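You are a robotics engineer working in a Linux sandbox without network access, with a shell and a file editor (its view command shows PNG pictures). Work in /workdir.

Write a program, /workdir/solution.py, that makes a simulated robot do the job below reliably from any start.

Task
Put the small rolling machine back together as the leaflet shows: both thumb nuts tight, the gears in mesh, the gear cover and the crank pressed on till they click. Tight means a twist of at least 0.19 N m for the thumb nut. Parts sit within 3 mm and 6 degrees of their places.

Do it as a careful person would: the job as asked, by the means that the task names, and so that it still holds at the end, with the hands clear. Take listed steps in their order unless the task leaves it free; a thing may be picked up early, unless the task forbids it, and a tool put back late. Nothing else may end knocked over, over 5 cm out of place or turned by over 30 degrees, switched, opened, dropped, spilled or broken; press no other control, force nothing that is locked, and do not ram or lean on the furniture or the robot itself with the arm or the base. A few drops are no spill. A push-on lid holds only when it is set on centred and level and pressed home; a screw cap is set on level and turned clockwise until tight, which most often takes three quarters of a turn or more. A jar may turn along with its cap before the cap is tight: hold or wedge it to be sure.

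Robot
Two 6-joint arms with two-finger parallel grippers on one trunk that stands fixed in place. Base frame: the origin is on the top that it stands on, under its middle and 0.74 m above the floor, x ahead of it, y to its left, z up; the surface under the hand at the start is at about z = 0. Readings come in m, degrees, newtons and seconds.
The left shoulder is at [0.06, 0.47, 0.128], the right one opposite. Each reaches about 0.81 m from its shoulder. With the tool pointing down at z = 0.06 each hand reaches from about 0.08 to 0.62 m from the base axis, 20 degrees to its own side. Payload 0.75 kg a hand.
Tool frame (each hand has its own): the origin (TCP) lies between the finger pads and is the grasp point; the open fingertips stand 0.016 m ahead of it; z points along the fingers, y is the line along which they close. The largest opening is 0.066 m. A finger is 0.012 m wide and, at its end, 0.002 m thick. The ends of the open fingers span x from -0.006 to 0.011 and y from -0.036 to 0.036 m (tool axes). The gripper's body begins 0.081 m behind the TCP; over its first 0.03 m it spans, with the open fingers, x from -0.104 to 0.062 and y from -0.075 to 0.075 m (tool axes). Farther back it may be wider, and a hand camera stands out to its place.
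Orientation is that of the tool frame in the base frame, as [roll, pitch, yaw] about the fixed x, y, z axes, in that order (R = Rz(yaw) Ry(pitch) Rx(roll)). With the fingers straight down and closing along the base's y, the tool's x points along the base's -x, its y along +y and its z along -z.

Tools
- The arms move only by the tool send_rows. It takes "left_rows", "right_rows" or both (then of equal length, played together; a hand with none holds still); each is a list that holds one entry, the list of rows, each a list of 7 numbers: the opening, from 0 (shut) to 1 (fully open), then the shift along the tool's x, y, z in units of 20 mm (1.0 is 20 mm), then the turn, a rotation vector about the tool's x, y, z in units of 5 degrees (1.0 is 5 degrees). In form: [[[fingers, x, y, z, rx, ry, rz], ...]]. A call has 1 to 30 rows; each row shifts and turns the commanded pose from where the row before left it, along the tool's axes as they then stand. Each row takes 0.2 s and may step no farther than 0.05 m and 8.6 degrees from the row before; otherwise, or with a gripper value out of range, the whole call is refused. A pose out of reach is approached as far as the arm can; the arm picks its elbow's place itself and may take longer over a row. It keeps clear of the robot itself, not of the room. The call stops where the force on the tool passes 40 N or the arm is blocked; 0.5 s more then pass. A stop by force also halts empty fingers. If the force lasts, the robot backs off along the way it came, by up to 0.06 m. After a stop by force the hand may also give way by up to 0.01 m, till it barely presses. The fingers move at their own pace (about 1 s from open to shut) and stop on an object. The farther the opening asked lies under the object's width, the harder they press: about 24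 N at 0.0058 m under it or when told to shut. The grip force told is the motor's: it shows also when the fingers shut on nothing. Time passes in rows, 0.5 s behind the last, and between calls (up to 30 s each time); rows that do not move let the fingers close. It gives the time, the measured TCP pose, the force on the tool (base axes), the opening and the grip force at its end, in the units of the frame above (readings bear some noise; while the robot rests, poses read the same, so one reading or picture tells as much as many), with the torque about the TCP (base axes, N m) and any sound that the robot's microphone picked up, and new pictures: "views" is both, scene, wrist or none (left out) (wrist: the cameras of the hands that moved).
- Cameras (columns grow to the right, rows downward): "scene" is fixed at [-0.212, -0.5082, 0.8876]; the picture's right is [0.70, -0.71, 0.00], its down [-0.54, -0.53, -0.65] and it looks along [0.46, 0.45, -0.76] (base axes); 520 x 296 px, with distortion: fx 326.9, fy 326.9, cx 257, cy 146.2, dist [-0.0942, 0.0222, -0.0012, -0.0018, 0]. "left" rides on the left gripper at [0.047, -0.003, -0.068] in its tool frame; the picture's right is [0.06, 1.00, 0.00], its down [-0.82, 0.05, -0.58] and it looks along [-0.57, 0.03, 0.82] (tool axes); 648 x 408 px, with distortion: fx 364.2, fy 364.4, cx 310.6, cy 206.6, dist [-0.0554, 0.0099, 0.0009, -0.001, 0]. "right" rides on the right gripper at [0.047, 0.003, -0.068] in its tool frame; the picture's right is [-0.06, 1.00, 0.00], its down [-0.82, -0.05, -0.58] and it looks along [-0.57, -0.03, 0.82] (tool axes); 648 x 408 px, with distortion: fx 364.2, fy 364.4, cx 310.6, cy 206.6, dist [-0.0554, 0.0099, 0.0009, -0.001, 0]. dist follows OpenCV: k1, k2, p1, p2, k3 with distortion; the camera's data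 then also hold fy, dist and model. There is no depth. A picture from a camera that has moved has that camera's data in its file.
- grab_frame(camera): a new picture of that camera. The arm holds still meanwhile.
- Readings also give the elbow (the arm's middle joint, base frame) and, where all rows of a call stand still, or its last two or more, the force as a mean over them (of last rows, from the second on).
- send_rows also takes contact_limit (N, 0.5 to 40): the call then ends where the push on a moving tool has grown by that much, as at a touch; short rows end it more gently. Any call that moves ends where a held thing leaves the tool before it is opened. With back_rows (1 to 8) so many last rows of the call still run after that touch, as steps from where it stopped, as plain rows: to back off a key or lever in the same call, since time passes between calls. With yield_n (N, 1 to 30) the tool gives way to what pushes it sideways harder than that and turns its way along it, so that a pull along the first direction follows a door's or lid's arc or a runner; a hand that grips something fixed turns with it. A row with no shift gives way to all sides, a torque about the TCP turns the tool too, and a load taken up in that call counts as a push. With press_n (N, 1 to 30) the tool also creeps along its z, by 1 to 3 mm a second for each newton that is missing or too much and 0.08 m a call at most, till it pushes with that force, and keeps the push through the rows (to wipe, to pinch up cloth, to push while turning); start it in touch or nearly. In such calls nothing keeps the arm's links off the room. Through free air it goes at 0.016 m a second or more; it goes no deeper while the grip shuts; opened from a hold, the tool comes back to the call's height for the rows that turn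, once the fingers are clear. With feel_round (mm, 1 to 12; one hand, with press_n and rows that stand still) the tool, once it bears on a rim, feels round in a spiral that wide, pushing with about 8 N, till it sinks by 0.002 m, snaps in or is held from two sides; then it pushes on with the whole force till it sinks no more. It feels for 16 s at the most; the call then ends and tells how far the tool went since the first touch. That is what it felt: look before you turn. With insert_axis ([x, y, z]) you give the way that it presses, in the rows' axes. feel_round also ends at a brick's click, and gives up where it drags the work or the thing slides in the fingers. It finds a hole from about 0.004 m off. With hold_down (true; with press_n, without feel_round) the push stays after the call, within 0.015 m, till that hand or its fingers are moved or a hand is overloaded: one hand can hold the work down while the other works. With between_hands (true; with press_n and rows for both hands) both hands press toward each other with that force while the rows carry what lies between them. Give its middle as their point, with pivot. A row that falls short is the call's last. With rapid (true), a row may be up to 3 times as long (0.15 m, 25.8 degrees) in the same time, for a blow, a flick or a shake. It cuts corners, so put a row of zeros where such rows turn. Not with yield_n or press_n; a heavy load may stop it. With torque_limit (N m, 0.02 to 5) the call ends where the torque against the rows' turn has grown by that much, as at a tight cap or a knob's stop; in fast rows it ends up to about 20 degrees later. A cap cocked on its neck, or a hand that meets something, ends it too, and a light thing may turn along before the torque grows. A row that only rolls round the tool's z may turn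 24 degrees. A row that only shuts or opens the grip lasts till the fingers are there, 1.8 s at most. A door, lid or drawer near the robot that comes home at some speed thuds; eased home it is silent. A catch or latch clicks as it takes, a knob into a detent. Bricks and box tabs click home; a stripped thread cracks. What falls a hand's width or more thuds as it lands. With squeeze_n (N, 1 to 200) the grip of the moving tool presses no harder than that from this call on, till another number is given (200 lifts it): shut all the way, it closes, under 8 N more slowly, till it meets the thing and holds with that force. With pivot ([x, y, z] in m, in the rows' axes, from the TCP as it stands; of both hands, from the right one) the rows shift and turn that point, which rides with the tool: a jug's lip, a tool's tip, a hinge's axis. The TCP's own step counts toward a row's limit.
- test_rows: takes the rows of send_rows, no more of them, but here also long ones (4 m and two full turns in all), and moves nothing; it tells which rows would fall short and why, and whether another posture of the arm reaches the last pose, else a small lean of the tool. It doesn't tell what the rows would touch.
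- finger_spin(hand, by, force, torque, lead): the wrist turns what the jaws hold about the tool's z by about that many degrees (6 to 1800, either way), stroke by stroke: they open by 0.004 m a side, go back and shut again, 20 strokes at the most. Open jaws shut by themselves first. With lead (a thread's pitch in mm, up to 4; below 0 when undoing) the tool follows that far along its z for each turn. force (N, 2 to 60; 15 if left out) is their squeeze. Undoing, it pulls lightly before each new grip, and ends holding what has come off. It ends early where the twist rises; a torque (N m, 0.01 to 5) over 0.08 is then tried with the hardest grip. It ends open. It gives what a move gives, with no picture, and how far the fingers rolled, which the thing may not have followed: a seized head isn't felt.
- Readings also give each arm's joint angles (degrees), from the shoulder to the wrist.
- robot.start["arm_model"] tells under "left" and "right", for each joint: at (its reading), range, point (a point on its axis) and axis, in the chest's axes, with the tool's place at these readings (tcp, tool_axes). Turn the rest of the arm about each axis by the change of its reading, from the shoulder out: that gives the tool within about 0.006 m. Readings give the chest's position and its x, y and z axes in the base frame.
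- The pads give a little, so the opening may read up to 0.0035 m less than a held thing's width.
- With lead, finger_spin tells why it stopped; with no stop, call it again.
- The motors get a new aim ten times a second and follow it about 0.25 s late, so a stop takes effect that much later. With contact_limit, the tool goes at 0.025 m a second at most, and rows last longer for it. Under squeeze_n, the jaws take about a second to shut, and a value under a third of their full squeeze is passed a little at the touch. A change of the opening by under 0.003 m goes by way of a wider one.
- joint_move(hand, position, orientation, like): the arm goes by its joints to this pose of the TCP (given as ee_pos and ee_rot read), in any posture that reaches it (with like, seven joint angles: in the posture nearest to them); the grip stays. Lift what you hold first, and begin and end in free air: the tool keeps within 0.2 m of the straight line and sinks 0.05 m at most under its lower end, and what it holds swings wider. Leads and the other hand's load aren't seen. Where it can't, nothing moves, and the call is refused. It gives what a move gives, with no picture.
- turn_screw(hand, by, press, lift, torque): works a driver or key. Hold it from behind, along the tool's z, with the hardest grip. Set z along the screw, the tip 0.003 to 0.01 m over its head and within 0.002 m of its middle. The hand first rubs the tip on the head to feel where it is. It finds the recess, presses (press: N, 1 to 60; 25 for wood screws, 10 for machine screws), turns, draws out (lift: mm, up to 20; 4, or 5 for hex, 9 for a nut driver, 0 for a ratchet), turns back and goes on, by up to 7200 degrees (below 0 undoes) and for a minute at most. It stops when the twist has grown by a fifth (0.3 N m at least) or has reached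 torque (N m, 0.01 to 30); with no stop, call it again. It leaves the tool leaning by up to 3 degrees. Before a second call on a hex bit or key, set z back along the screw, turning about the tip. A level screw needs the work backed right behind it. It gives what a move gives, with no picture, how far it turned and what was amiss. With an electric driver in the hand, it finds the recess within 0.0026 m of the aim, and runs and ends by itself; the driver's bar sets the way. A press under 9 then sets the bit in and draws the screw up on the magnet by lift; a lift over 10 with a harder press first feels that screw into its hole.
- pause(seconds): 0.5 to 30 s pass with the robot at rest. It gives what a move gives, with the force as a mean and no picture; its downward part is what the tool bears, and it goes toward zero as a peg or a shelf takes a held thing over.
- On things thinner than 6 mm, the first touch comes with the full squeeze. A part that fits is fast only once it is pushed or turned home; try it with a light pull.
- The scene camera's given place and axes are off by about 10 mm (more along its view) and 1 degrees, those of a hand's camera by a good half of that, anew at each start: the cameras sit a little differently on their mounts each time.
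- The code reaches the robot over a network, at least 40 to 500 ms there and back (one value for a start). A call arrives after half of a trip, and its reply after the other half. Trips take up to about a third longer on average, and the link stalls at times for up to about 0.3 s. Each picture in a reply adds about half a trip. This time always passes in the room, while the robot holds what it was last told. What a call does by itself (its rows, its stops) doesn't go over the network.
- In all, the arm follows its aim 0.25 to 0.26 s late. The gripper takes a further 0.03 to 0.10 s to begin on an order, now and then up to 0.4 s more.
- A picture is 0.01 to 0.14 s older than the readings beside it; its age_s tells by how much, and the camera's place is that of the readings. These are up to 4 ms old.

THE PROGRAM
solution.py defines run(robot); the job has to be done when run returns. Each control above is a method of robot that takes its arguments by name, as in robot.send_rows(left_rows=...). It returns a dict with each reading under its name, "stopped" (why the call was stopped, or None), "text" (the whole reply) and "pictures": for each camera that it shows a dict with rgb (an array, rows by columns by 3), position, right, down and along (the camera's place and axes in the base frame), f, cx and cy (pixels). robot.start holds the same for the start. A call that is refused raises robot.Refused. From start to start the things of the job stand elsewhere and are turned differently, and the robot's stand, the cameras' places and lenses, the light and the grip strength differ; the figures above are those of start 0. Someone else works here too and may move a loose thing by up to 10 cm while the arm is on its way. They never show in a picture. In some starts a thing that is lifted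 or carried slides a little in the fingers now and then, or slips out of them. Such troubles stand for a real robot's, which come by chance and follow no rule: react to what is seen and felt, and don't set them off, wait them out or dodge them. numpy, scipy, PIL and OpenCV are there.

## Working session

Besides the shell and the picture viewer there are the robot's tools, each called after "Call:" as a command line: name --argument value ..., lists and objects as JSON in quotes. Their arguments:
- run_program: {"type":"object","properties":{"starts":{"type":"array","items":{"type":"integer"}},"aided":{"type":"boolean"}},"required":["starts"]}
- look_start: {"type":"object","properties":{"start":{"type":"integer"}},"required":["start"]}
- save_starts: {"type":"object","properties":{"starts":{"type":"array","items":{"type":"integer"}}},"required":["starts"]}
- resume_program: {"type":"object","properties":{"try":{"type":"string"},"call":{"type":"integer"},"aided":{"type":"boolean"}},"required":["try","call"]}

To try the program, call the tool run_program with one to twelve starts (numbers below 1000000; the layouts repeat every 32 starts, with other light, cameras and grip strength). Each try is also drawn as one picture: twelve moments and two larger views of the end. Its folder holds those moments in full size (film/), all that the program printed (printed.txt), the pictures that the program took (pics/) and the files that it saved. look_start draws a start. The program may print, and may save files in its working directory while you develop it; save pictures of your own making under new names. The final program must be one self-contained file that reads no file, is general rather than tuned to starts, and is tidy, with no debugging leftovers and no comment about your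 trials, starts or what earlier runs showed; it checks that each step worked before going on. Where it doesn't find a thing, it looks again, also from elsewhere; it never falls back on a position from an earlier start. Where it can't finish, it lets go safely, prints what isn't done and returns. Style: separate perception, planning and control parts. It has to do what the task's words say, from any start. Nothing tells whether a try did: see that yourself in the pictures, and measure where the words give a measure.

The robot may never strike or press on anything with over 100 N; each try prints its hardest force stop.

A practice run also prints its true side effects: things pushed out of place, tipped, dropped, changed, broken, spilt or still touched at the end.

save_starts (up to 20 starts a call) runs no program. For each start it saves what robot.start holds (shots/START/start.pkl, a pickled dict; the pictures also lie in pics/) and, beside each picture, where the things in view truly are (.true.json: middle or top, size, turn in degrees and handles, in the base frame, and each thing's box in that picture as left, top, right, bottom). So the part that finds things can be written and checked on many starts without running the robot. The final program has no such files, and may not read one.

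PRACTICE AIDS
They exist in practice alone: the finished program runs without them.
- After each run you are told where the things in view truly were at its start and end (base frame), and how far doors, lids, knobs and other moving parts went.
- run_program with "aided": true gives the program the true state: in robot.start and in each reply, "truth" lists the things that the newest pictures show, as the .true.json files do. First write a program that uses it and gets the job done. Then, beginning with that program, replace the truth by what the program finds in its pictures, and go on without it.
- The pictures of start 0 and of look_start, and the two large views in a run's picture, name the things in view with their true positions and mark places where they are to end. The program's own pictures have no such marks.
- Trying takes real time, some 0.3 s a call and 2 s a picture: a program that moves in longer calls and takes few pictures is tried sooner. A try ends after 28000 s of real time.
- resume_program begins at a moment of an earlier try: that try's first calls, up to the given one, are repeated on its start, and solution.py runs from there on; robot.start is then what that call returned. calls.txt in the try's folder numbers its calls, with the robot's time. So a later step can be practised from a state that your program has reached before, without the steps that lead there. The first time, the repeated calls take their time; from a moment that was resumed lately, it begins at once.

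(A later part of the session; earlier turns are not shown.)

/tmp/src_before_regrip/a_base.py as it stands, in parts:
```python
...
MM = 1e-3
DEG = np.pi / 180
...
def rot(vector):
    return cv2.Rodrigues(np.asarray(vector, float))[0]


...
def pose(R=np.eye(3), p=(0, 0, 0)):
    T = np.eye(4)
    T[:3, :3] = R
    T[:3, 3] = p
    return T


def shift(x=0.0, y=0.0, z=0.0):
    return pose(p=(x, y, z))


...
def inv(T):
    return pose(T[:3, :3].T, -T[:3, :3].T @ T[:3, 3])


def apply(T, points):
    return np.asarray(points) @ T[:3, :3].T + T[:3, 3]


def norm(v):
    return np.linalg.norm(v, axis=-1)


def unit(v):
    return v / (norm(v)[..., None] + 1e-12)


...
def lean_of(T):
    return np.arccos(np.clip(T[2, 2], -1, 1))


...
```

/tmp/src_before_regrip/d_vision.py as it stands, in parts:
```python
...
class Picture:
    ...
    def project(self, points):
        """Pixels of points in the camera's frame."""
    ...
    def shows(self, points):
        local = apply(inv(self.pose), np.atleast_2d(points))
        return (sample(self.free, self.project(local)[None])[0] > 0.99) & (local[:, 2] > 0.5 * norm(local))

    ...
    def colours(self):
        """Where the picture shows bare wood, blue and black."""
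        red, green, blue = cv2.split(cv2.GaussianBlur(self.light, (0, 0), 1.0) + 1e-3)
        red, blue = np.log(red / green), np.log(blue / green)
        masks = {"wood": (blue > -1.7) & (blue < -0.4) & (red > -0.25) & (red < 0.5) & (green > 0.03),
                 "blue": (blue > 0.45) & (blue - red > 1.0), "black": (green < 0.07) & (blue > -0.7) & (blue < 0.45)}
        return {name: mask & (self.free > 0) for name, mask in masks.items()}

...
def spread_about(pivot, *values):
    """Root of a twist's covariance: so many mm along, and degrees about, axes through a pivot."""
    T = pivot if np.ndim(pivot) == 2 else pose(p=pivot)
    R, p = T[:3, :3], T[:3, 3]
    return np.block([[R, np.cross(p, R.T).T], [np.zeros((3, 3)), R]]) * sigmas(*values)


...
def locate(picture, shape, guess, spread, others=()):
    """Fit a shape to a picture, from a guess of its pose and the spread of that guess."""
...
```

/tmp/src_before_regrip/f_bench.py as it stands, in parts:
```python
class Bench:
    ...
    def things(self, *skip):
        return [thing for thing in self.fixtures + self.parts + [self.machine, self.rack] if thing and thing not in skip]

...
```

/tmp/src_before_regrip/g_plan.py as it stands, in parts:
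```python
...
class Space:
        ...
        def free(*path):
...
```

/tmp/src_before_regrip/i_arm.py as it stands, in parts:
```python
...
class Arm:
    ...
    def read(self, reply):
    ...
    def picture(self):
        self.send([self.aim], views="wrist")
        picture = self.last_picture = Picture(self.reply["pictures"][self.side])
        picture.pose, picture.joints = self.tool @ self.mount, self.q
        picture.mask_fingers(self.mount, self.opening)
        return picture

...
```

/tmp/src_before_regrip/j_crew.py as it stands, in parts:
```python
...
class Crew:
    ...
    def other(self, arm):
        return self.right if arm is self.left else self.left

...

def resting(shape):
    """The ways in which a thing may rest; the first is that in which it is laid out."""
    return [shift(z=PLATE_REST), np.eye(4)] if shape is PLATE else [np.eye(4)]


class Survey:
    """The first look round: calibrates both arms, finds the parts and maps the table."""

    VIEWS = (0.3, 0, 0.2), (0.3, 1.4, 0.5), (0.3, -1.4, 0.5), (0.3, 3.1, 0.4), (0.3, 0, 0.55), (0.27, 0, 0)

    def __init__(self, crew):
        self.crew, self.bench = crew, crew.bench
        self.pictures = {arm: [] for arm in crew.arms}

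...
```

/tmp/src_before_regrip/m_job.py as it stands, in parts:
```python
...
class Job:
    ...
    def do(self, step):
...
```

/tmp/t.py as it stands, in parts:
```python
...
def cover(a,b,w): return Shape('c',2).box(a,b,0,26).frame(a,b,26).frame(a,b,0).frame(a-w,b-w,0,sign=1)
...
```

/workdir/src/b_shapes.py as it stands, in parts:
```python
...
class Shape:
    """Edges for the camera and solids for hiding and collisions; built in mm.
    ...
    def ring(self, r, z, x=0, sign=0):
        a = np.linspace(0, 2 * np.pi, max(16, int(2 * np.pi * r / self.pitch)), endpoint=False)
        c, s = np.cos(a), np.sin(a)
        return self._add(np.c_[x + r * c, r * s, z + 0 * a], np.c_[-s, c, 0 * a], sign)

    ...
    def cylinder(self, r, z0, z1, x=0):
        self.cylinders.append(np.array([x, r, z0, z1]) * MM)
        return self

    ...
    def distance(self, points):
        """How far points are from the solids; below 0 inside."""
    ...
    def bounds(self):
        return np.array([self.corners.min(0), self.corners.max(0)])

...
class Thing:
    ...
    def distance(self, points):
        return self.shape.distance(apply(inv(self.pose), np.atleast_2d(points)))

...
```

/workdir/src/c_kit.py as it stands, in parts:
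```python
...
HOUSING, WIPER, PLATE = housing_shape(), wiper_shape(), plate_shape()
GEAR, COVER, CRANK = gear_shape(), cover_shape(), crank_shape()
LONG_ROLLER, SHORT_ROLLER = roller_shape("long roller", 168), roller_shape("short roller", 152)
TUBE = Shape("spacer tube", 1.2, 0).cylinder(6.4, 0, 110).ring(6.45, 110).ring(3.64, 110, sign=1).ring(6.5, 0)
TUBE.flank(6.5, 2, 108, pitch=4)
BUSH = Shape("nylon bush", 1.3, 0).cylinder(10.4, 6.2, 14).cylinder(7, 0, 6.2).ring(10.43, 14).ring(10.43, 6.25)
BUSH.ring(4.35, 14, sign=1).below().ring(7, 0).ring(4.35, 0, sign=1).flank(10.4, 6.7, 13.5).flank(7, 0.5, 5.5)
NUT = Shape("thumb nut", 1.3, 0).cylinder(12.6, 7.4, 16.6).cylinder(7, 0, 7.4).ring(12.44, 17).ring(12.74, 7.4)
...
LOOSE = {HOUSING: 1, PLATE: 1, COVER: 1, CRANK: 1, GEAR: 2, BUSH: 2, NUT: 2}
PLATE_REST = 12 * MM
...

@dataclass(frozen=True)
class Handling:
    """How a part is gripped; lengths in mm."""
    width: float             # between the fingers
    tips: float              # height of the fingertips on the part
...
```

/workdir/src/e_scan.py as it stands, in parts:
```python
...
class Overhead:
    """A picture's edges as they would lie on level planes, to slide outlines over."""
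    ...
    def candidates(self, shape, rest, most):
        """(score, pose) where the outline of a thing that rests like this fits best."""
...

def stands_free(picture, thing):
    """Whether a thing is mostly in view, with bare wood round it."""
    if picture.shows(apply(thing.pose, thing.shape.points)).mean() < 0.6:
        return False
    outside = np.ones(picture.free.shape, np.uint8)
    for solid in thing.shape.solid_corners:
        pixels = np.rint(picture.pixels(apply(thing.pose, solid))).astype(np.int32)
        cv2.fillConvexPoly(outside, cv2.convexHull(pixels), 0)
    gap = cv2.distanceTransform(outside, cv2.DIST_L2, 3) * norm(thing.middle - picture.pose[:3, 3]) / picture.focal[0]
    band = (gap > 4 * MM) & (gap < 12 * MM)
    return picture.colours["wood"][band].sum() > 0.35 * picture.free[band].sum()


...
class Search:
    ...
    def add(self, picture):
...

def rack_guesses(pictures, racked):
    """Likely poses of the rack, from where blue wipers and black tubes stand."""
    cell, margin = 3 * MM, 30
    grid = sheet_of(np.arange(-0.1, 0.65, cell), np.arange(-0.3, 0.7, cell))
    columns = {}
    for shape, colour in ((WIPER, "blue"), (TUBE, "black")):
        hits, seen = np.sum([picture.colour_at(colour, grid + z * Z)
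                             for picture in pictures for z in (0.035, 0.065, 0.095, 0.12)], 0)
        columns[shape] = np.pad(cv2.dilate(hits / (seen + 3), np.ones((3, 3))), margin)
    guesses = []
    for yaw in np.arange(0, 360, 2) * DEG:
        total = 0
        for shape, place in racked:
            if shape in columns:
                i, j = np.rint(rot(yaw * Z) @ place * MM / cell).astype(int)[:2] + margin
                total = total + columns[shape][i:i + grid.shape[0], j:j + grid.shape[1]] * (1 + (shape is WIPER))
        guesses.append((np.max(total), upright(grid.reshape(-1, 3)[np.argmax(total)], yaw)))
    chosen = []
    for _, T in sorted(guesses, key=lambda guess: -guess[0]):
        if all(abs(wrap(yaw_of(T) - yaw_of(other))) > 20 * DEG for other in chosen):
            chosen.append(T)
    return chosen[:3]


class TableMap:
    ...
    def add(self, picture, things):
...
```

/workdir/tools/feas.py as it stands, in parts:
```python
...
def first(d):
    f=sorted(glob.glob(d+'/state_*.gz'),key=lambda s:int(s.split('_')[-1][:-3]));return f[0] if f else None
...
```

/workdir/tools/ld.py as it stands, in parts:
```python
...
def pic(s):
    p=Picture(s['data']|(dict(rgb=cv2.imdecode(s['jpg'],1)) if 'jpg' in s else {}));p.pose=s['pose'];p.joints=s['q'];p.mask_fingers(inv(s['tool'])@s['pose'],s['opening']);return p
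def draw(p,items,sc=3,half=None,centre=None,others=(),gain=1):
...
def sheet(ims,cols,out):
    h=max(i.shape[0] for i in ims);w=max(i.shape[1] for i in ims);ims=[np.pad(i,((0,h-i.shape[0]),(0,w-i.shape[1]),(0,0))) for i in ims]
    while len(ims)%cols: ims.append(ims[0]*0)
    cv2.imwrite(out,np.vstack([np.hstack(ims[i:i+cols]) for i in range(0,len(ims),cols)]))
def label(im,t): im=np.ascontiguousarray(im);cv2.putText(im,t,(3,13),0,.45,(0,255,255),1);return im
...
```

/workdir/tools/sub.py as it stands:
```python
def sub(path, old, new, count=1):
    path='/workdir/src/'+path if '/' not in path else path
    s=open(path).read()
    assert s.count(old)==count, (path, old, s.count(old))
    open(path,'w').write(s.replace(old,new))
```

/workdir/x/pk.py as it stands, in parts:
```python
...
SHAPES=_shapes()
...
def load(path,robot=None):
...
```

```bash
cd /workdir; cat tools/ld.py tools/fell.py tools/fellv.py tools/sub.py; ls runs | tr '\n' ' ' | tail -c 1500; ls runs/044_start*/ | head -30; df -h /workdir | tail -1; du -sh runs
```

```text
import glob,pickle,sys,time,json
exec(''.join(open(f).read() for f in sorted(glob.glob('/workdir/src/*.py'))))
exec(open('/workdir/x/pk.py').read())
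def say(*a): pass
def true_pose(t): return upright([*t['centre'][:2],t['foot_top_z'][0]],t['yaw']*DEG)@shift(-.0327*(t['name']=='crank'))
np.set_printoptions(precision=2,suppress=True,linewidth=200)
def six(D): return np.r_[D[:3,3]/MM,rotvec(D[:3,:3])/DEG]
def pic(s):
    p=Picture(s['data']|(dict(rgb=cv2.imdecode(s['jpg'],1)) if 'jpg' in s else {}));p.pose=s['pose'];p.joints=s['q'];p.mask_fingers(inv(s['tool'])@s['pose'],s['opening']);return p
def draw(p,items,sc=3,half=None,centre=None,others=(),gain=1):
    im=cv2.resize(np.clip(p.rgb[:,:,::-1].astype(float)*gain,0,255).astype(np.uint8),None,fx=sc,fy=sc,interpolation=cv2.INTER_CUBIC);allp=[]
    for k,(sh,T,*o) in enumerate(items):
        pts=visible_edges(p,sh,T,o[0] if o else others)[0]
        if not len(pts): continue
        u=p.pixels(apply(T,pts));ok=p.shows(apply(T,pts));allp.append(u[ok])
        for a in u[ok]: cv2.circle(im,tuple(((a+.5)*sc*8-4).astype(int)),8,[(0,0,255),(0,255,0),(255,0,255),(0,255,255)][k%4],-1,cv2.LINE_AA,3)
    if half:
        c=np.array(centre) if centre is not None else (np.vstack(allp).mean(0) if sum(map(len,allp)) else p.centre);c=(c*sc).astype(int);h=int(half*sc)
        im=np.pad(im,((h,h),(h,h),(0,0)))[c[1]:c[1]+2*h,c[0]:c[0]+2*h]
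    return im
def sheet(ims,cols,out):
    h=max(i.shape[0] for i in ims);w=max(i.shape[1] for i in ims);ims=[np.pad(i,((0,h-i.shape[0]),(0,w-i.shape[1]),(0,0))) for i in ims]
    while len(ims)%cols: ims.append(ims[0]*0)
    cv2.imwrite(out,np.vstack([np.hstack(ims[i:i+cols]) for i in range(0,len(ims),cols)]))
def label(im,t): im=np.ascontiguousarray(im);cv2.putText(im,t,(3,13),0,.45,(0,255,255),1);return im
def dims(build,x0,pics,T0,sig=(2,2,.2,.1,.1,.01),psig=.7,cam=(.4,.4,.4,.1,.1,.1)):
    x=np.array(x0,float);n=len(x);m=len(pics);g=np.zeros(6);c=np.zeros((m,6))
    P=np.r_[np.broadcast_to(psig,n),sigmas(*sig),np.tile(sigmas(*cam),m)]
    f=[locate(p,build(*x),T0,np.diag(sigmas(*sig))) for p in pics];T0=max(f,key=lambda a:a.support*min(a.count,60)).pose
    for it,reach in enumerate((5,4,3,3,2,2,2,1.5,1.5)):
        H=np.diag(P**-2.);b=-np.r_[x-x0,g,c.ravel()]/P**2;sh=build(*x);res=[]
        for i,p in enumerate(pics):
            T=T0@twist(g+c[i]);eye=apply(inv(T),p.pose[:3,3]);pts,tan,sg=sh.edges(eye);ok=~sh.hides(pts,eye,-.35*MM)&p.shows(apply(T,pts))
            if ok.sum()<5: continue
            u,nr,J=linearise(p,T,pts[ok],tan[ok]);off,st=p.find_edges(u,nr,sg[ok],np.full(len(u),float(reach)));A=np.zeros((len(u),len(P)))
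            for k in range(n):
                for e in(1e-3,-1e-3):
                    p2=build(*(x+np.eye(n)[k]*e)).edges(eye)[0]
                    if len(p2)==len(pts): A[:,k]=(J[:,:3]*(p2-pts)[ok]).sum(1)/e;break
            A[:,n:n+6]=J;A[:,n+6+6*i:n+12+6*i]=J;w=st**2/(st**2+14**2)/.3**2/(1+(off/(.5*reach))**2)**2
            H+=A.T@(A*w[:,None]);b+=A.T@(w*off);res.append(np.mean((abs(off)<.9)*np.minimum(st/16,1)))
        d=np.linalg.solve(H,b);x=x+d[:n];g=g+d[n:n+6];c=c+d[n+6:].reshape(m,6)
    print('x',x,'sd',np.sqrt(np.diag(np.linalg.inv(H)))[:n],'sup',np.array(res),'pose',six(T0@twist(g)))
    return build(*x),[T0@twist(g+c[i]) for i in range(m)]

def truths(S):
    T=[]
    for s in S:
        for t in s['truth']:
            if 'centre' in t and not any(u['name']==t['name'] and norm(np.subtract(u['centre'],t['centre']))<.005 for u in T): T.append(t)
    tr={}
    for t in T: tr.setdefault(t['name'],[]).append(upright([*t['centre'][:2],t['foot_top_z'][0]],t['yaw']*DEG)@shift(-.0327*(t['name']=='crank')))
    return tr
exec(open('/workdir/tools/ld.py').read())
def cases():
    out=[]
    for d in sorted(glob.glob('runs/044*/shots.pkl')):
        S=[s for s in pickle.load(open(d,'rb')) if s.get('fell')]
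        for k,g in itertools.groupby(S,key=lambda s:str(s['fell'])):
            g=list(g);out.append((d.split('/')[1],g[0]['fell'],g))
    return sorted(out,key=lambda c:c[1]['name'])
if __name__=='__main__':
    C=cases();pickle.dump(C,open('v/fell.pkl','wb'))
    for i,(d,t,g) in enumerate(C): print(i,d[9:],t['name'],np.array(t['centre'])/MM,t['yaw'],t.get('tilt'),np.array(t['foot_top_z'])/MM,len(g))
exec(open('/workdir/tools/ld.py').read())
C=pickle.load(open('v/fell.pkl','rb'));half=float(sys.argv[1]);ims=[]
for i in map(int,sys.argv[2:]):
    d,t,g=C[i]
    for s in g[:2]:
        p=pic(s);c=p.pixels(np.array(t['centre']));h=half*MM*364/norm(p.pose[:3,3]-t['centre'])
        ims.append(label(cv2.resize(draw(p,[],4,h,c),(300,300),interpolation=cv2.INTER_AREA),str(i)))
sheet(ims,6,'v/a.png')
def sub(path, old, new, count=1):
    path='/workdir/src/'+path if '/' not in path else path
    s=open(path).read()
    assert s.count(old)==count, (path, old, s.count(old))
    open(path,'w').write(s.replace(old,new))
002_start1 004_start0 005_start17 005_start4 005_start7 006_start0 006_start9 007_start0 008_start0 009_start0 010_start0 011_start0 012_start0 013_start0 014_start0 014_start4 015_start17 016_start17 017_start17 018_start17 019_start17 020_start17 021_start17 022_start17 023_start17 024_start17 025_start17 026_start17 027_start17 028_start17 029_start17 030_start17 031_start0 031_start11 031_start12 031_start19 031_start22 031_start24 031_start26 031_start3 031_start31 031_start9 032_start19 032_start3 033_start17 033_start3 034_start17 034_start3 035_start17 036_start17 036_start3 037_start0 037_start1 037_start10 037_start11 037_start2 037_start3 037_start4 037_start5 037_start6 037_start7 037_start8 037_start9 038_start5 039_start9 040_start32 040_start36 040_start40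 040_start42 040_start43 040_start44 040_start45 040_start46 041_start36 042_start36 043_start36 044_start15 044_start16 044_start18 044_start20 044_start21 044_start23 045_start18 045_start19 045_start22 045_start25 045_start27 045_start28 045_start29 045_start30 046_start15 046_start16 046_start18 046_start19 046_start20 046_start21 046_start22 046_start23 047_start15 runs/044_start15/:
calls.txt
film
film.png
log.txt
pics
printed.txt
shots.pkl
solution.py
state_468.gz
state_65.gz

runs/044_start16/:
calls.txt
film
film.png
log.txt
pics
printed.txt
shots.pkl
solution.py
state_441.gz
state_72.gz

runs/044_start18/:
calls.txt
film
film.png
log.txt
pics
/dev/vda        252G  4.6G   77G   6% /
3.1G	runs
```

```bash
cd /workdir; python - <<'E'
exec(open('/workdir/tools/ld.py').read())
C=pickle.load(open('v/fell.pkl','rb'))
for i,(d,t,g) in enumerate(C): print(i,d[9:],t['name'][:8],(np.array(t['centre'])/MM).round(0),t['yaw'],t.get('tilt'),(np.array(t['foot_top_z'])/MM).round(0),len(g))
print(C[2][1])
E
```

```text
0 15 blue wip [139. 172.  86.] -152.0 0 [ 26. 146.] 3
1 16 blue wip [158. 404.  14.] -14.0 100 [ 0. 29.] 3
2 16 blue wip [402. 340.   3.] -62.0 90 [0. 6.] 3
3 20 blue wip [370. 164.   3.] -180.0 90 [0. 6.] 3
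4 20 blue wip [400. 123.   3.] -21.0 90 [0. 6.] 3
5 21 blue wip [306.  15.  16.] -158.0 90 [ 6. 26.] 3
6 21 blue wip [245. 144.   3.] -15.0 90 [0. 6.] 3
7 23 blue wip [239. 278.  80.] -82.0 0 [ 20. 140.] 3
8 23 blue wip [158. 285.   3.] 5.0 90 [0. 6.] 3
9 15 brass ge [313.  28.   5.] -44.0 0 [ 0. 10.] 3
10 15 brass ge [160. 146.   5.] 62.0 0 [ 0. 10.] 3
11 16 brass ge [243. 118.   5.] 36.0 180 [ 0. 10.] 3
12 16 brass ge [282.   0.   5.] 157.0 0 [ 0. 10.] 3
13 20 brass ge [312.  69.   5.] -122.0 0 [ 0. 10.] 3
14 20 brass ge [400.   6.   5.] -16.0 180 [ 0. 10.] 3
15 21 brass ge [202.  46.   5.] 84.0 0 [ 0. 10.] 3
16 21 brass ge [227.   8.  31.] 67.0 0 [26. 36.] 3
17 23 brass ge [186.  34.   5.] 60.0 0 [ 0. 10.] 3
18 23 brass ge [257.  94.  34.] 10.0 14 [26. 43.] 3
19 15 crank [152.  52.   9.] -118.0 90 [ 0. 18.] 3
20 16 crank [429.  93.  14.] 155.0 69 [-2. 29.] 3
21 20 crank [453. 463.   9.] -153.0 90 [ 0. 18.] 3
22 23 crank [351. 269.  18.] -84.0 0 [ 0. 36.] 3
23 15 gear cov [90. 73. 21.] -45.0 154 [ 0. 42.] 3
24 16 gear cov [ 397. -198.   13.] 170.0 0 [ 0. 26.] 3
25 20 gear cov [167. -85.  13.] 23.0 180 [ 0. 26.] 3
26 21 gear cov [144. -17.  13.] -72.0 180 [ 0. 26.] 3
27 23 gear cov [297. 140.  39.] -98.0 178 [25. 53.] 3
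28 16 long rol [317. 115.  13.] -172.0 90 [-1. 26.] 3
29 20 long rol [397. 333.  17.] -89.0 97 [-8. 42.] 3
30 21 long rol [309. 124.  84.] -114.0 0 [  0. 168.] 3
31 23 long rol [382. 170.  13.] 100.0 90 [-3. 28.] 3
32 15 nylon bu [181.  29.  10.] 66.0 90 [ 0. 20.] 3
33 15 nylon bu [213. 135.   7.] -24.0 0 [ 0. 14.] 3
34 16 nylon bu [147. -39.   7.] 120.0 0 [ 0. 14.] 3
35 16 nylon bu [253. -99.   7.] -34.0 0 [ 0. 14.] 3
36 20 nylon bu [165. 179.   7.] 44.0 0 [ 0. 14.] 3
37 20 nylon bu [383.  32.   7.] -163.0 180 [ 0. 14.] 3
38 21 nylon bu [152.  79.   7.] -34.0 0 [ 0. 14.] 3
39 21 nylon bu [248.  27.  33.] -84.0 0 [26. 40.] 3
40 23 nylon bu [160. 131.   7.] -18.0 0 [ 0. 14.] 3
41 23 nylon bu [192.  65.   7.] -48.0 0 [ 0. 14.] 3
42 16 short ro [357. 226.  15.] -155.0 88 [-5. 35.] 3
43 21 short ro [423. 234.  13.] -83.0 90 [-3. 28.] 3
44 23 short ro [276. 322.  32.] -87.0 90 [18. 47.] 3
45 15 side pla [150. 103.  14.] -135.0 14 [ 0. 28.] 3
46 16 side pla [355. -72.  15.] -54.0 0 [12. 18.] 3
47 20 side pla [199. 146.   3.] 76.0 180 [0. 6.] 3
48 21 side pla [320.  -2.  16.] -81.0 30 [ 0. 32.] 3
49 23 side pla [295.  60.  29.] -170.0 0 [26. 32.] 3
50 15 spacer t [ 75. 145.  81.] -177.0 0 [ 26. 136.] 3
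51 15 spacer t [306. 161.  75.] -68.0 0 [ 20. 130.] 3
52 16 spacer t [362. 102.   6.] -136.0 90 [-3. 15.] 3
53 16 spacer t [167.  96.  55.] -104.0 0 [  0. 110.] 3
54 20 spacer t [283. 192.  55.] -129.0 0 [  0. 110.] 3
55 20 spacer t [283. 192.  55.] -129.0 0 [  0. 110.] 3
56 21 spacer t [267. 171.  55.] -113.0 0 [  0. 110.] 3
57 23 spacer t [297. 229.  75.] -93.0 0 [ 20. 130.] 6
58 15 thumb nu [119.  93.   9.] 68.0 0 [ 0. 17.] 3
59 15 thumb nu [118.   1.   9.] -96.0 0 [ 0. 17.] 3
60 16 thumb nu [ 185. -118.   12.] 70.0 90 [-5. 29.] 3
61 16 thumb nu [252.  13.   9.] 50.0 0 [ 0. 17.] 3
62 20 thumb nu [187.  14.  12.] 66.0 90 [-5. 29.] 3
63 20 thumb nu [124.  -4.   9.] 21.0 0 [ 0. 17.] 3
64 21 thumb nu [259. -78.  10.] 2.0 49 [-7. 27.] 3
65 21 thumb nu [309.  53.  15.] 122.0 180 [ 6. 23.] 3
66 23 thumb nu [255.   4.   9.] 77.0 0 [ 0. 17.] 3
67 23 thumb nu [144.  10.   9.] 168.0 0 [ 0. 17.] 3
{'name': 'blue wiper', 'centre': [0.402, 0.34, 0.003], 'size': [0.006, 0.02, 0.12], 'yaw': -62.0, 'tilt': 90, 'foot_top_z': [0.0, 0.006]}
```

```bash
cd /workdir; cat > tools/col.py <<'E'
exec(open('/workdir/tools/ld.py').read())
def silhouette(picture, things):
    inside = np.zeros(picture.free.shape, np.uint8)
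    for thing in things:
        for solid in thing.shape.solid_corners:
            pixels = np.rint(picture.pixels(apply(thing.pose, solid))).astype(np.int32)
            cv2.fillConvexPoly(inside, cv2.convexHull(pixels), 1)
    return inside
R={}
for d in sorted(glob.glob('runs/04[06]*/shots.pkl')):
    S=pickle.load(open(d,'rb'));seen=set()
    for s in S:
        if s['tag']=='sees':
            k,g,T,sp,o=s['fits'][-1]
            if (k,s['side']) in seen: continue
            seen.add((k,s['side']))
            p=pic(s);m=(silhouette(p,[Thing(SHAPES[k],T)])>0)&(p.free>0)
            if m.sum()<50: continue
            r,g_,b=np.median(p.light[m],0)+1e-3
            R.setdefault(k,[]).append([np.log(r/g_),np.log(b/g_),np.log(g_/.25),p.colours['wood'][m].mean()])
for k,v in R.items(): v=np.array(v);print('%-14s'%k,len(v),'med',np.median(v,0),'min',v.min(0),'max',v.max(0))
E
python tools/col.py
```

```text
long roller    16 med [ 0.07 -0.52 -0.47  0.45] min [-0.3  -0.71 -0.64  0.36] max [ 0.18 -0.2  -0.34  0.52]
short roller   16 med [ 0.05 -0.41 -0.42  0.42] min [-0.26 -0.55 -0.64  0.4 ] max [ 0.22 -0.28 -0.28  0.45]
blue wiper     16 med [-0.51  0.58 -1.22  0.01] min [-0.94  0.27 -1.66  0.  ] max [-0.27  0.77 -0.49  0.06]
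spacer tube    15 med [-0.06 -0.48 -1.99  0.37] min [-0.18 -0.62 -2.27  0.24] max [ 0.05 -0.13 -1.71  0.54]
side plate     14 med [-0.22 -0.06  0.6   0.01] min [-0.34 -0.15  0.14  0.  ] max [-0.12  0.02  0.87  0.04]
nylon bush     17 med [-0.16 -0.14  0.98  0.05] min [-0.32 -0.22  0.75  0.  ] max [-0.01 -0.    1.2   0.13]
thumb nut      20 med [-0.18 -0.09  0.1   0.1 ] min [-0.41 -0.69 -0.45  0.01] max [0.16 0.05 1.06 1.  ]
brass gear     20 med [ 0.26 -2.26 -0.36  0.28] min [ 0.03 -2.52 -1.03  0.17] max [ 0.5  -1.17  0.55  0.63]
gear cover     15 med [-1.92  0.02 -0.01  0.01] min [-3.04 -0.09 -0.3   0.  ] max [-1.35  0.1   0.16  0.02]
crank          11 med [-0.34 -0.05  0.01  0.06] min [-0.59 -0.14 -0.44  0.01] max [-0.12  0.03  0.21  0.1 ]
```

```bash
cd /workdir; python - <<'E'
exec(open('tools/sub.py').read())
sub('c_kit.py','''BUSH = Shape("nylon bush", 1.3, 0).cylinder(10.4, 6.2, 14).cylinder(7, 0, 6.2).ring(10.43, 14).ring(10.43, 6.25)''','''BUSH = Shape("nylon bush", 1.3, 0).cylinder(10.4, 6.2, 14).cylinder(7, 0, 6.2).ring(10.43, 14).ring(10.43, 6.25)''')
sub('c_kit.py','''

@dataclass(frozen=True)
class Handling:''','''
# The logarithms of red to green, of blue to green, and of brightness to that of the table.
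TINTS = {LONG_ROLLER: (0, -0.45, -0.45), SHORT_ROLLER: (0, -0.45, -0.45), WIPER: (-0.7, 0.8, -0.8), TUBE: (-0.1, -0.3, -2),
         PLATE: (-0.2, -0.1, 0.5), BUSH: (-0.15, -0.15, 0.8), NUT: (-0.15, -0.25, 0), GEAR: (0.25, -1.9, -0.2),
         COVER: (-2, 0, -0.3), CRANK: (-0.3, -0.1, -0.1)}

# The turns from upright in which a fallen part can come to rest, by how many grips it takes to undo them.
FALLS = {LONG_ROLLER: [90 * Y], SHORT_ROLLER: [90 * Y], TUBE: [90 * Y], WIPER: [90 * Y, 90 * X], GEAR: [90 * Y],
         BUSH: [61 * Y, 90 * Y, 180 * Y], NUT: [53 * Y, 90 * Y, 180 * Y], COVER: [90 * Y, 180 * Y, 90 * X],
         CRANK: [90 * X, -90 * X]}


def laid(shape, R):
    """The pose of a shape that is turned like this and lies on the table, with its middle over the origin."""
    return pose(R, np.r_[-(R @ shape.bounds.mean(0))[:2], -(shape.corners @ R[2]).min()])


def resting(shape):
    """The ways in which a thing may rest on the table, upright first."""
    return [laid(shape, rot(turn * DEG)) for turn in [0 * Z] + FALLS.get(shape, [])]


def laid_out(shape):
    """How a loose part rests at the start."""
    return shift(z=PLATE_REST * (shape is PLATE))


@dataclass(frozen=True)
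class Handling:''')
s=open('src/e_scan.py').read()
a=s.index('def stands_free');b=s.index('def rack_guesses')
s=s[:a]+'''def silhouette(picture, things):
    """The pixels that these things cover."""
    inside = np.zeros(picture.free.shape, np.uint8)
    for thing in things:
        for solid in thing.shape.solid_corners:
            corners = apply(inv(picture.pose) @ thing.pose, solid)
            if np.all(corners[:, 2] > 0.3 * norm(corners)):
                cv2.fillConvexPoly(inside, cv2.convexHull(np.rint(picture.project(corners)).astype(np.int32)), 1)
    return inside


def stands_free(picture, thing, known):
    """Whether a thing is mostly in view, with bare wood or known things round it."""
    if picture.shows(apply(thing.pose, thing.shape.points)).mean() < 0.6:
        return False
    gap = cv2.distanceTransform(1 - silhouette(picture, [thing]), cv2.DIST_L2, 3)
    gap *= norm(thing.middle - picture.pose[:3, 3]) / picture.focal[0]
    band = (gap > 4 * MM) & (gap < 12 * MM) & (silhouette(picture, known) == 0)
    return picture.colours["wood"][band].sum() >= 0.35 * picture.free[band].sum()


def has_its_tint(picture, thing):
    if thing.shape not in TINTS:
        return True
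    inside = silhouette(picture, [thing]) * picture.free > 0
    red, green, blue = np.median(picture.light[inside], 0) + 1e-3 if inside.any() else np.ones(3)
    tint = np.array(TINTS[thing.shape])
    return np.all(np.abs(np.log([red / green, blue / green, green / 0.25]) - tint) < [0.4, 0.5, 1.0] + 0.4 * np.abs(tint))


def is_new(thing, known):
    """Whether a thing takes other room than the known things do."""
    skin = thing.skin[::3]
    return all(np.mean(other.distance(skin) < 1.5 * MM) < 0.5 for other in known)


def rest_spread(shape, T, across, up=1.5, lean=0.4):
    """The spread of a resting thing whose place is known to so many mm."""
    turn = 0 if shape.period == 0 and lean_of(T) < DEG else 8 if shape is GEAR else 3
    return spread_about(inv(T) @ pose(p=Thing(shape, T).middle * [1, 1, 0] + T[2, 3] * Z), across, across, up, lean, lean, turn)


def loose_spread(thing, eye):
    """The spread of a thing whose outline was matched as if on the table; it may lie on another, or lean on it."""
    sight = unit(eye - thing.middle)
    across = unit(np.cross(sight, X))
    return spread_about(inv(thing.pose) @ pose(np.c_[across, np.cross(sight, across), sight], thing.middle), 3, 3, 14, 8, 8, 5)


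def sightings(overhead, shape, rest, spread_of, known=()):
    """Fits of the things of one shape that a picture seems to show, apart from known things."""
    picture, fits = overhead.picture, []
    for score, T in overhead.candidates(shape, rest, 3 if shape.corners.max() > 0.03 else 6):
        thing = Thing(shape, T)
        if score < 0.3 or not is_new(thing, known) or not stands_free(picture, thing, known):
            continue
        near = [other for other in known if other.distance(thing.middle) < 0.2]
        fit = locate(picture, shape, T, spread_of(thing), near)
        thing.pose = fit.pose
        if fit.support > 0.62 and is_new(thing, near) and has_its_tint(picture, thing):
            fits.append(fit)
    return fits


class Search:
    """Gathers the sightings of the parts as they are laid out from many pictures and weighs them."""

    SURE, LIKELY = 0.55, 0.12

    def __init__(self):
        self.hunches = []

    def add(self, picture):
        overhead, sure = Overhead(picture), self.found(self.SURE)
        for shape in self.missing(self.SURE):
            for fit in sightings(overhead, shape, laid_out(shape), lambda thing: rest_spread(shape, thing.pose, 2.5), sure):
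                thing, merit = Thing(shape, fit.pose), fit.support - 0.6
                self.hunches.append((thing, merit, merit / norm(thing.middle - picture.pose[:3, 3]) ** 2))

    def found(self, least=LIKELY):
        """The things that were seen well enough, no two in one place and no more than there are."""
        def total(thing):
            return sum(merit for other, merit, _ in self.hunches
                       if other.shape is thing.shape and norm(other.middle - thing.middle) < 15 * MM)

        chosen = []
        for thing, _, quality in sorted(self.hunches, key=lambda hunch: (-round(total(hunch[0]), 6), -hunch[2])):
            room = sum(other.shape is thing.shape for other in chosen) < LOOSE[thing.shape]
            if room and total(thing) >= least and all(other.distance(thing.middle) > 5 * MM for other in chosen):
                chosen.append(thing)
        return chosen

    def missing(self, least=LIKELY):
        shapes = [thing.shape for thing in self.found(least)]
        return [shape for shape, count in LOOSE.items() if shapes.count(shape) < count]


def hunches(picture, shape, known):
    """Fits of what in a picture may be a lost thing, which can lie any way up."""
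    overhead, eye = Overhead(picture), picture.pose[:3, 3]
    return [fit for rest in resting(shape)
            for fit in sightings(overhead, shape, rest, lambda thing: loose_spread(thing, eye), known)]


def identify(pictures, shape, fits, known):
    """(support, pose) of the one among these fits that does best in all the pictures."""
    slack = spread_about(shape.bounds.mean(0), 0.7, 0.7, 0.7, 0.7, 0.7, 0.7)
    results = []
    for fit in fits:
        known = [other for other in known if other.distance(fit.pose[:3, 3]) < 0.3]
        chain = [fit]
        for picture in pictures * 2:
            last = chain[-1]
            spread = np.linalg.cholesky(4 * last.spread @ last.spread.T + slack @ slack.T)
            chain.append(locate(picture, shape, last.pose, spread, known))
        seen = [fit for fit in chain[-len(pictures):] if fit.count > 15]
        if len(seen) > 1 and is_new(Thing(shape, chain[-1].pose), known):
            results.append((sum(fit.evidence for fit in seen), np.mean([fit.support for fit in seen]), seen[-1].pose))
    return max(results, key=lambda result: result[0])[1:] if results else (0, None)


'''+s[b:]
open('src/e_scan.py','w').write(s)
s=open('src/j_crew.py').read()
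a=s.index('def resting(shape)');b=s.index('class Survey')
open('src/j_crew.py','w').write(s[:a]+s[b:])
E
cat > tools/t_lost.py <<'E'
exec(open('/workdir/tools/ld.py').read())
cv2.setNumThreads(1)
C=pickle.load(open('v/fell.pkl','rb'));ST={}
def known_for(d,t,g):
    if d not in ST: ST[d]=load(sorted(glob.glob('runs/%s/state_*.gz'%d),key=lambda s:int(s.split('_')[-1][:-3]))[0])[0].bench
    b=ST[d];tr=[u for s in g for u in s['truth'] if 'centre' in u]
    return b.fixtures+[b.machine,b.rack]+[p for p in b.parts if any(u['name']==p.shape.name and norm(u['centre']-p.middle)<.012 and norm(u['centre']-np.array(t['centre']))>.005 for u in tr)],tr
def tilt_err(shape,T,t):
    l=lean_of(T)/DEG;e=abs(l-t['tilt'])
    return min(e,abs(180-l-t['tilt'])) if shape in (TUBE,WIPER,GEAR,PLATE) else e
if __name__=='__main__':
  ims=[];ok=0
  idx=list(map(int,sys.argv[1:])) or range(len(C))
  for i in idx:
    d,t,g=C[i];shape=SHAPES[t['name']];known,tr=known_for(d,t,g);P=[pic(s) for s in g[:3]];c=np.array(t['centre']);t0=time.time()
    H=[hunches(p,shape,known) for p in P];mid=lambda f:Thing(shape,f.pose).middle
    def ray(f,p): v=unit(mid(f)-p.pose[:3,3]);w=c-p.pose[:3,3];return norm(w-v*(v@w))
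    good=[[f for f in h if ray(f,p)<.02] for h,p in zip(H,P)]
    false=[f for h,p in zip(H,P) for f in h if ray(f,p)>=.02 and not any(u['name']==t['name'] and norm(u['centre']-mid(f))<.03 for u in tr)]
    sup,T=identify(P[:2],shape,sum(good,[]),known)
    fs=[identify(P[:2],shape,[f],known)[0] for f in false]
    r='' if T is None else 'sup %.2f err %s tilt %.0f/%.0f'%(sup,((Thing(shape,T).middle-c)/MM).round(1),lean_of(T)/DEG,t['tilt'])
    fine=T is not None and norm(Thing(shape,T).middle-c)<.004 and tilt_err(shape,T,t)<5 and sup>.6;ok+=fine
    print(i,'ok ' if fine else 'BAD',t['name'][:8],[('%.2f'%max(f.support for f in h) if h else '-') for h in good],r,'false',['%.2f>%.2f'%(f.support,s) for f,s in zip(false,fs)][:4],'%.0fs'%(time.time()-t0),flush=True)
    if len(sys.argv)>1:
      for p in P[:2]:
        h=max(norm(np.diff(shape.bounds,axis=0))[0]*.65,.025)*364/norm(p.pose[:3,3]-c)
        ims.append(label(cv2.resize(draw(p,[(shape,T)] if T is not None else [],max(1,int(150/h)+1),h,p.pixels(c),known),(300,300),interpolation=cv2.INTER_AREA),str(i)))
  print(ok,'of',len(idx))
  if ims: sheet(ims,6,'v/a.png')
E
python tools/t_lost.py
```

```text
0 BAD blue wip ['-', '-', '-']  false [] 1s
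1 BAD blue wip ['0.71', '0.74', '1.00'] sup 0.69 err [-6.   1.9  2.7] tilt 78/100 false ['1.00>0.00', '1.00>0.68'] 2s
2 BAD blue wip ['0.81', '0.76', '0.98'] sup 0.74 err [-2.9  3.6 -0.1] tilt 90/90 false [] 2s
3 BAD blue wip ['0.85', '0.91', '0.85'] sup 0.86 err [ 3.  -4.7 -0.3] tilt 90/90 false [] 2s
4 BAD blue wip ['0.92', '0.74', '0.86'] sup 0.84 err [ 3.  -5.2 -0.5] tilt 90/90 false [] 1s
5 BAD blue wip ['-', '-', '-']  false [] 1s
6 BAD blue wip ['0.96', '0.93', '0.99'] sup 0.84 err [2.5 3.7 0. ] tilt 90/90 false [] 2s
7 BAD blue wip ['-', '-', '-']  false [] 1s
8 BAD blue wip ['0.72', '0.99', '0.99'] sup 0.86 err [ 3.2 -7.1  2.3] tilt 90/90 false [] 2s
9 ok  brass ge ['1.00', '0.95', '1.00'] sup 0.97 err [-1.2  3.  -0. ] tilt 1/0 false ['0.92>0.00'] 1s
10 ok  brass ge ['1.00', '-', '0.99'] sup 0.92 err [-2.4  2.2  0.4] tilt 3/0 false [] 1s
11 BAD brass ge ['1.00', '0.99', '0.97'] sup 1.00 err [-1.7  4.1 -1.3] tilt 0/180 false ['0.72>0.00'] 1s
12 BAD brass ge ['1.00', '0.93', '1.00'] sup 0.97 err [-2.   3.5 -1.1] tilt 1/0 false ['0.86>0.00', '0.93>0.00'] 1s
13 BAD brass ge ['1.00', '0.94', '0.99'] sup 0.97 err [ 2.  -5.1 -0.8] tilt 1/0 false [] 1s
14 BAD brass ge ['1.00', '0.97', '1.00'] sup 0.99 err [ 1.9 -5.5 -1.7] tilt 1/180 false [] 1s
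15 BAD brass ge ['1.00', '0.96', '0.99'] sup 0.99 err [3.3 3.2 0.1] tilt 2/0 false [] 1s
16 BAD brass ge ['-', '-', '-']  false ['1.00>0.00', '0.91>0.00'] 1s
17 BAD brass ge ['1.00', '0.96', '1.00'] sup 0.98 err [-2.5 -5.3 -2.9] tilt 2/0 false ['0.64>0.00'] 1s
18 BAD brass ge ['-', '-', '-']  false ['0.80>0.00'] 1s
19 ok  crank ['-', '0.74', '0.84'] sup 0.70 err [-1.9  2.2  1.7] tilt 92/90 false [] 2s
20 BAD crank ['-', '0.73', '0.84'] sup 0.68 err [-4.5  4.1  1.7] tilt 68/69 false ['0.76>0.42'] 2s
21 BAD crank ['-', '-', '0.87'] sup 0.72 err [ 5.9 -6.8  1.1] tilt 92/90 false [] 2s
22 BAD crank ['0.82', '-', '0.83'] sup 0.76 err [ 1.4 -7.3  1.8] tilt 2/0 false ['0.79>0.59'] 2s
23 BAD gear cov ['-', '-', '0.87'] sup 0.48 err [  4.9   6.6 -23.1] tilt 17/154 false [] 2s
24 ok  gear cov ['1.00', '1.00', '1.00'] sup 1.00 err [-1.3  3.7 -0.3] tilt 1/0 false [] 2s
25 BAD gear cov ['-', '0.65', '-'] sup 0.58 err [-2.1  0.5 -4.1] tilt 3/180 false [] 2s
26 BAD gear cov ['0.65', '0.67', '-'] sup 0.58 err [ 3.5  5.9 -4.7] tilt 5/180 false [] 2s
27 BAD gear cov ['-', '-', '-']  false [] 1s
28 BAD long rol ['-', '0.80', '0.63'] sup 0.57 err [-2.7  5.  -0.9] tilt 90/90 false [] 1s
29 BAD long rol ['0.75', '0.95', '-'] sup 0.88 err [ 3.9 -4.7 -0.3] tilt 96/97 false ['0.75>0.53', '0.98>0.86'] 1s
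30 BAD long rol ['0.82', '0.76', '-'] sup 0.78 err [ 3.6  5.2 -2.9] tilt 0/0 false ['0.76>0.74'] 1s
31 BAD long rol ['0.66', '0.89', '-'] sup 0.78 err [ 1.2 -8.8 -0.6] tilt 87/90 false [] 2s
32 ok  nylon bu ['0.69', '-', '0.83'] sup 0.65 err [-0.8  1.9 -0.4] tilt 89/90 false ['0.66>0.00'] 2s
33 ok  nylon bu ['0.87', '0.96', '1.00'] sup 0.91 err [-0.6  2.3 -0.9] tilt 1/0 false [] 2s
34 BAD nylon bu ['0.91', '0.98', '1.00'] sup 0.95 err [-4.6  1.1 -1. ] tilt 1/0 false ['0.84>0.00'] 2s
35 ok  nylon bu ['0.90', '0.98', '1.00'] sup 0.95 err [-2.6  2.4 -1.4] tilt 1/0 false ['0.66>0.58'] 2s
36 BAD nylon bu ['0.78', '1.00', '1.00'] sup 0.96 err [ 4.  -3.4 -0.7] tilt 1/0 false [] 2s
37 BAD nylon bu ['0.64', '0.71', '0.71'] sup 0.56 err [ 3.1 -4.5 -5.3] tilt 27/180 false [] 2s
38 BAD nylon bu ['0.84', '0.94', '1.00'] sup 0.88 err [ 3.3  3.4 -1.2] tilt 1/0 false [] 2s
39 BAD nylon bu ['-', '-', '-']  false [] 1s
40 BAD nylon bu ['0.76', '0.99', '1.00'] sup 0.96 err [-0.2 -6.   0.4] tilt 1/0 false [] 2s
41 BAD nylon bu ['0.92', '0.95', '1.00'] sup 0.93 err [-1.9 -5.2 -2.3] tilt 2/0 false ['0.72>0.42'] 2s
42 BAD short ro ['0.66', '0.77', '-'] sup 0.71 err [ 1.8  6.4 -6.8] tilt 87/88 false [] 1s
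43 BAD short ro ['0.65', '0.84', '-'] sup 0.78 err [-0.5  7.7 -2.8] tilt 90/90 false [] 2s
44 BAD short ro ['-', '-', '-']  false ['0.69>0.49', '0.84>0.61'] 1s
45 ok  side pla ['1.00', '0.99', '1.00'] sup 1.00 err [-1.8  1.6  0.4] tilt 14/14 false [] 1s
46 BAD side pla ['0.99', '1.00', '1.00'] sup 0.99 err [-3.1  3.8  0.1] tilt 0/0 false [] 1s
47 ok  side pla ['1.00', '0.99', '1.00'] sup 0.99 err [ 2.4 -3.1  0.3] tilt 0/180 false [] 1s
48 BAD side pla ['1.00', '1.00', '1.00'] sup 1.00 err [4.9 5.6 0.2] tilt 31/30 false [] 1s
49 BAD side pla ['1.00', '0.95', '0.99'] sup 0.98 err [-3.4 -8.6 -0.6] tilt 2/0 false [] 1s
50 BAD spacer t ['-', '0.78', '-'] sup 0.35 err [ 52.5 -26.  -55. ] tilt 101/0 false ['0.91>0.48'] 1s
51 ok  spacer t ['-', '0.89', '-'] sup 0.90 err [-1.2  3.3 -0.9] tilt 0/0 false ['0.72>0.00', '0.92>0.00'] 1s
52 BAD spacer t ['-', '0.78', '-'] sup 0.84 err [-2.5  3.5  0.2] tilt 90/90 false [] 1s
53 BAD spacer t ['-', '-', '-']  false [] 1s
54 BAD spacer t ['-', '0.89', '-'] sup 0.89 err [ 4.3 -4.  -0.4] tilt 0/0 false [] 1s
55 BAD spacer t ['-', '0.90', '-'] sup 0.91 err [ 4.2 -4.1 -0.4] tilt 0/0 false [] 1s
56 BAD spacer t ['-', '0.81', '-'] sup 0.85 err [ 3.1  5.5 -0.9] tilt 0/0 false ['0.65>0.21'] 1s
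57 BAD spacer t ['-', '0.91', '-'] sup 0.91 err [ 1.9 -5.5  0.7] tilt 1/0 false [] 1s
58 ok  thumb nu ['-', '0.96', '1.00'] sup 0.91 err [-0.7  0.9 -1.8] tilt 1/0 false [] 2s
59 ok  thumb nu ['-', '-', '1.00'] sup 0.89 err [-0.1  0.6 -1.5] tilt 0/0 false [] 2s
60 BAD thumb nu ['-', '-', '-']  false ['0.81>0.40', '0.88>0.00'] 2s
61 BAD thumb nu ['0.87', '0.63', '0.94'] sup 0.87 err [-2.4  4.  -2.3] tilt 3/0 false ['0.62>0.00'] 2s
62 BAD thumb nu ['-', '-', '-']  false ['0.69>0.00'] 2s
63 ok  thumb nu ['0.81', '0.88', '1.00'] sup 0.84 err [ 1.1 -1.5 -1.1] tilt 2/0 false ['0.86>0.48', '0.70>0.43', '0.77>0.44'] 2s
64 BAD thumb nu ['-', '-', '-']  false ['0.62>0.00'] 2s
65 BAD thumb nu ['-', '-', '-']  false [] 1s
66 BAD thumb nu ['0.90', '0.92', '1.00'] sup 0.92 err [-3.4 -5.7 -3.5] tilt 2/0 false ['0.76>0.00', '0.74>0.28'] 3s
67 BAD thumb nu ['0.81', '-', '1.00'] sup 0.88 err [-3.3 -4.2 -3.5] tilt 3/0 false ['0.80>0.52', '0.66>0.46', '0.95>0.00', '0.82>0.53'] 3s
13 of 68
```

```bash
cd /workdir; python - <<'E'
exec(open('/workdir/tools/ld.py').read())
C=pickle.load(open('v/fell.pkl','rb'));ims=[]
for i in (25,26,27):
    d,t,g=C[i]
    for s in g[:2]:
        p=pic(s);c=p.pixels(np.array(t['centre']));h=50*MM*364/norm(p.pose[:3,3]-t['centre'])
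        ims.append(label(cv2.resize(draw(p,[],4,h,c,gain=1.3),(450,450),interpolation=cv2.INTER_AREA),str(i)))
sheet(ims,3,'v/a.png')
E
```

```text
(no output)
```

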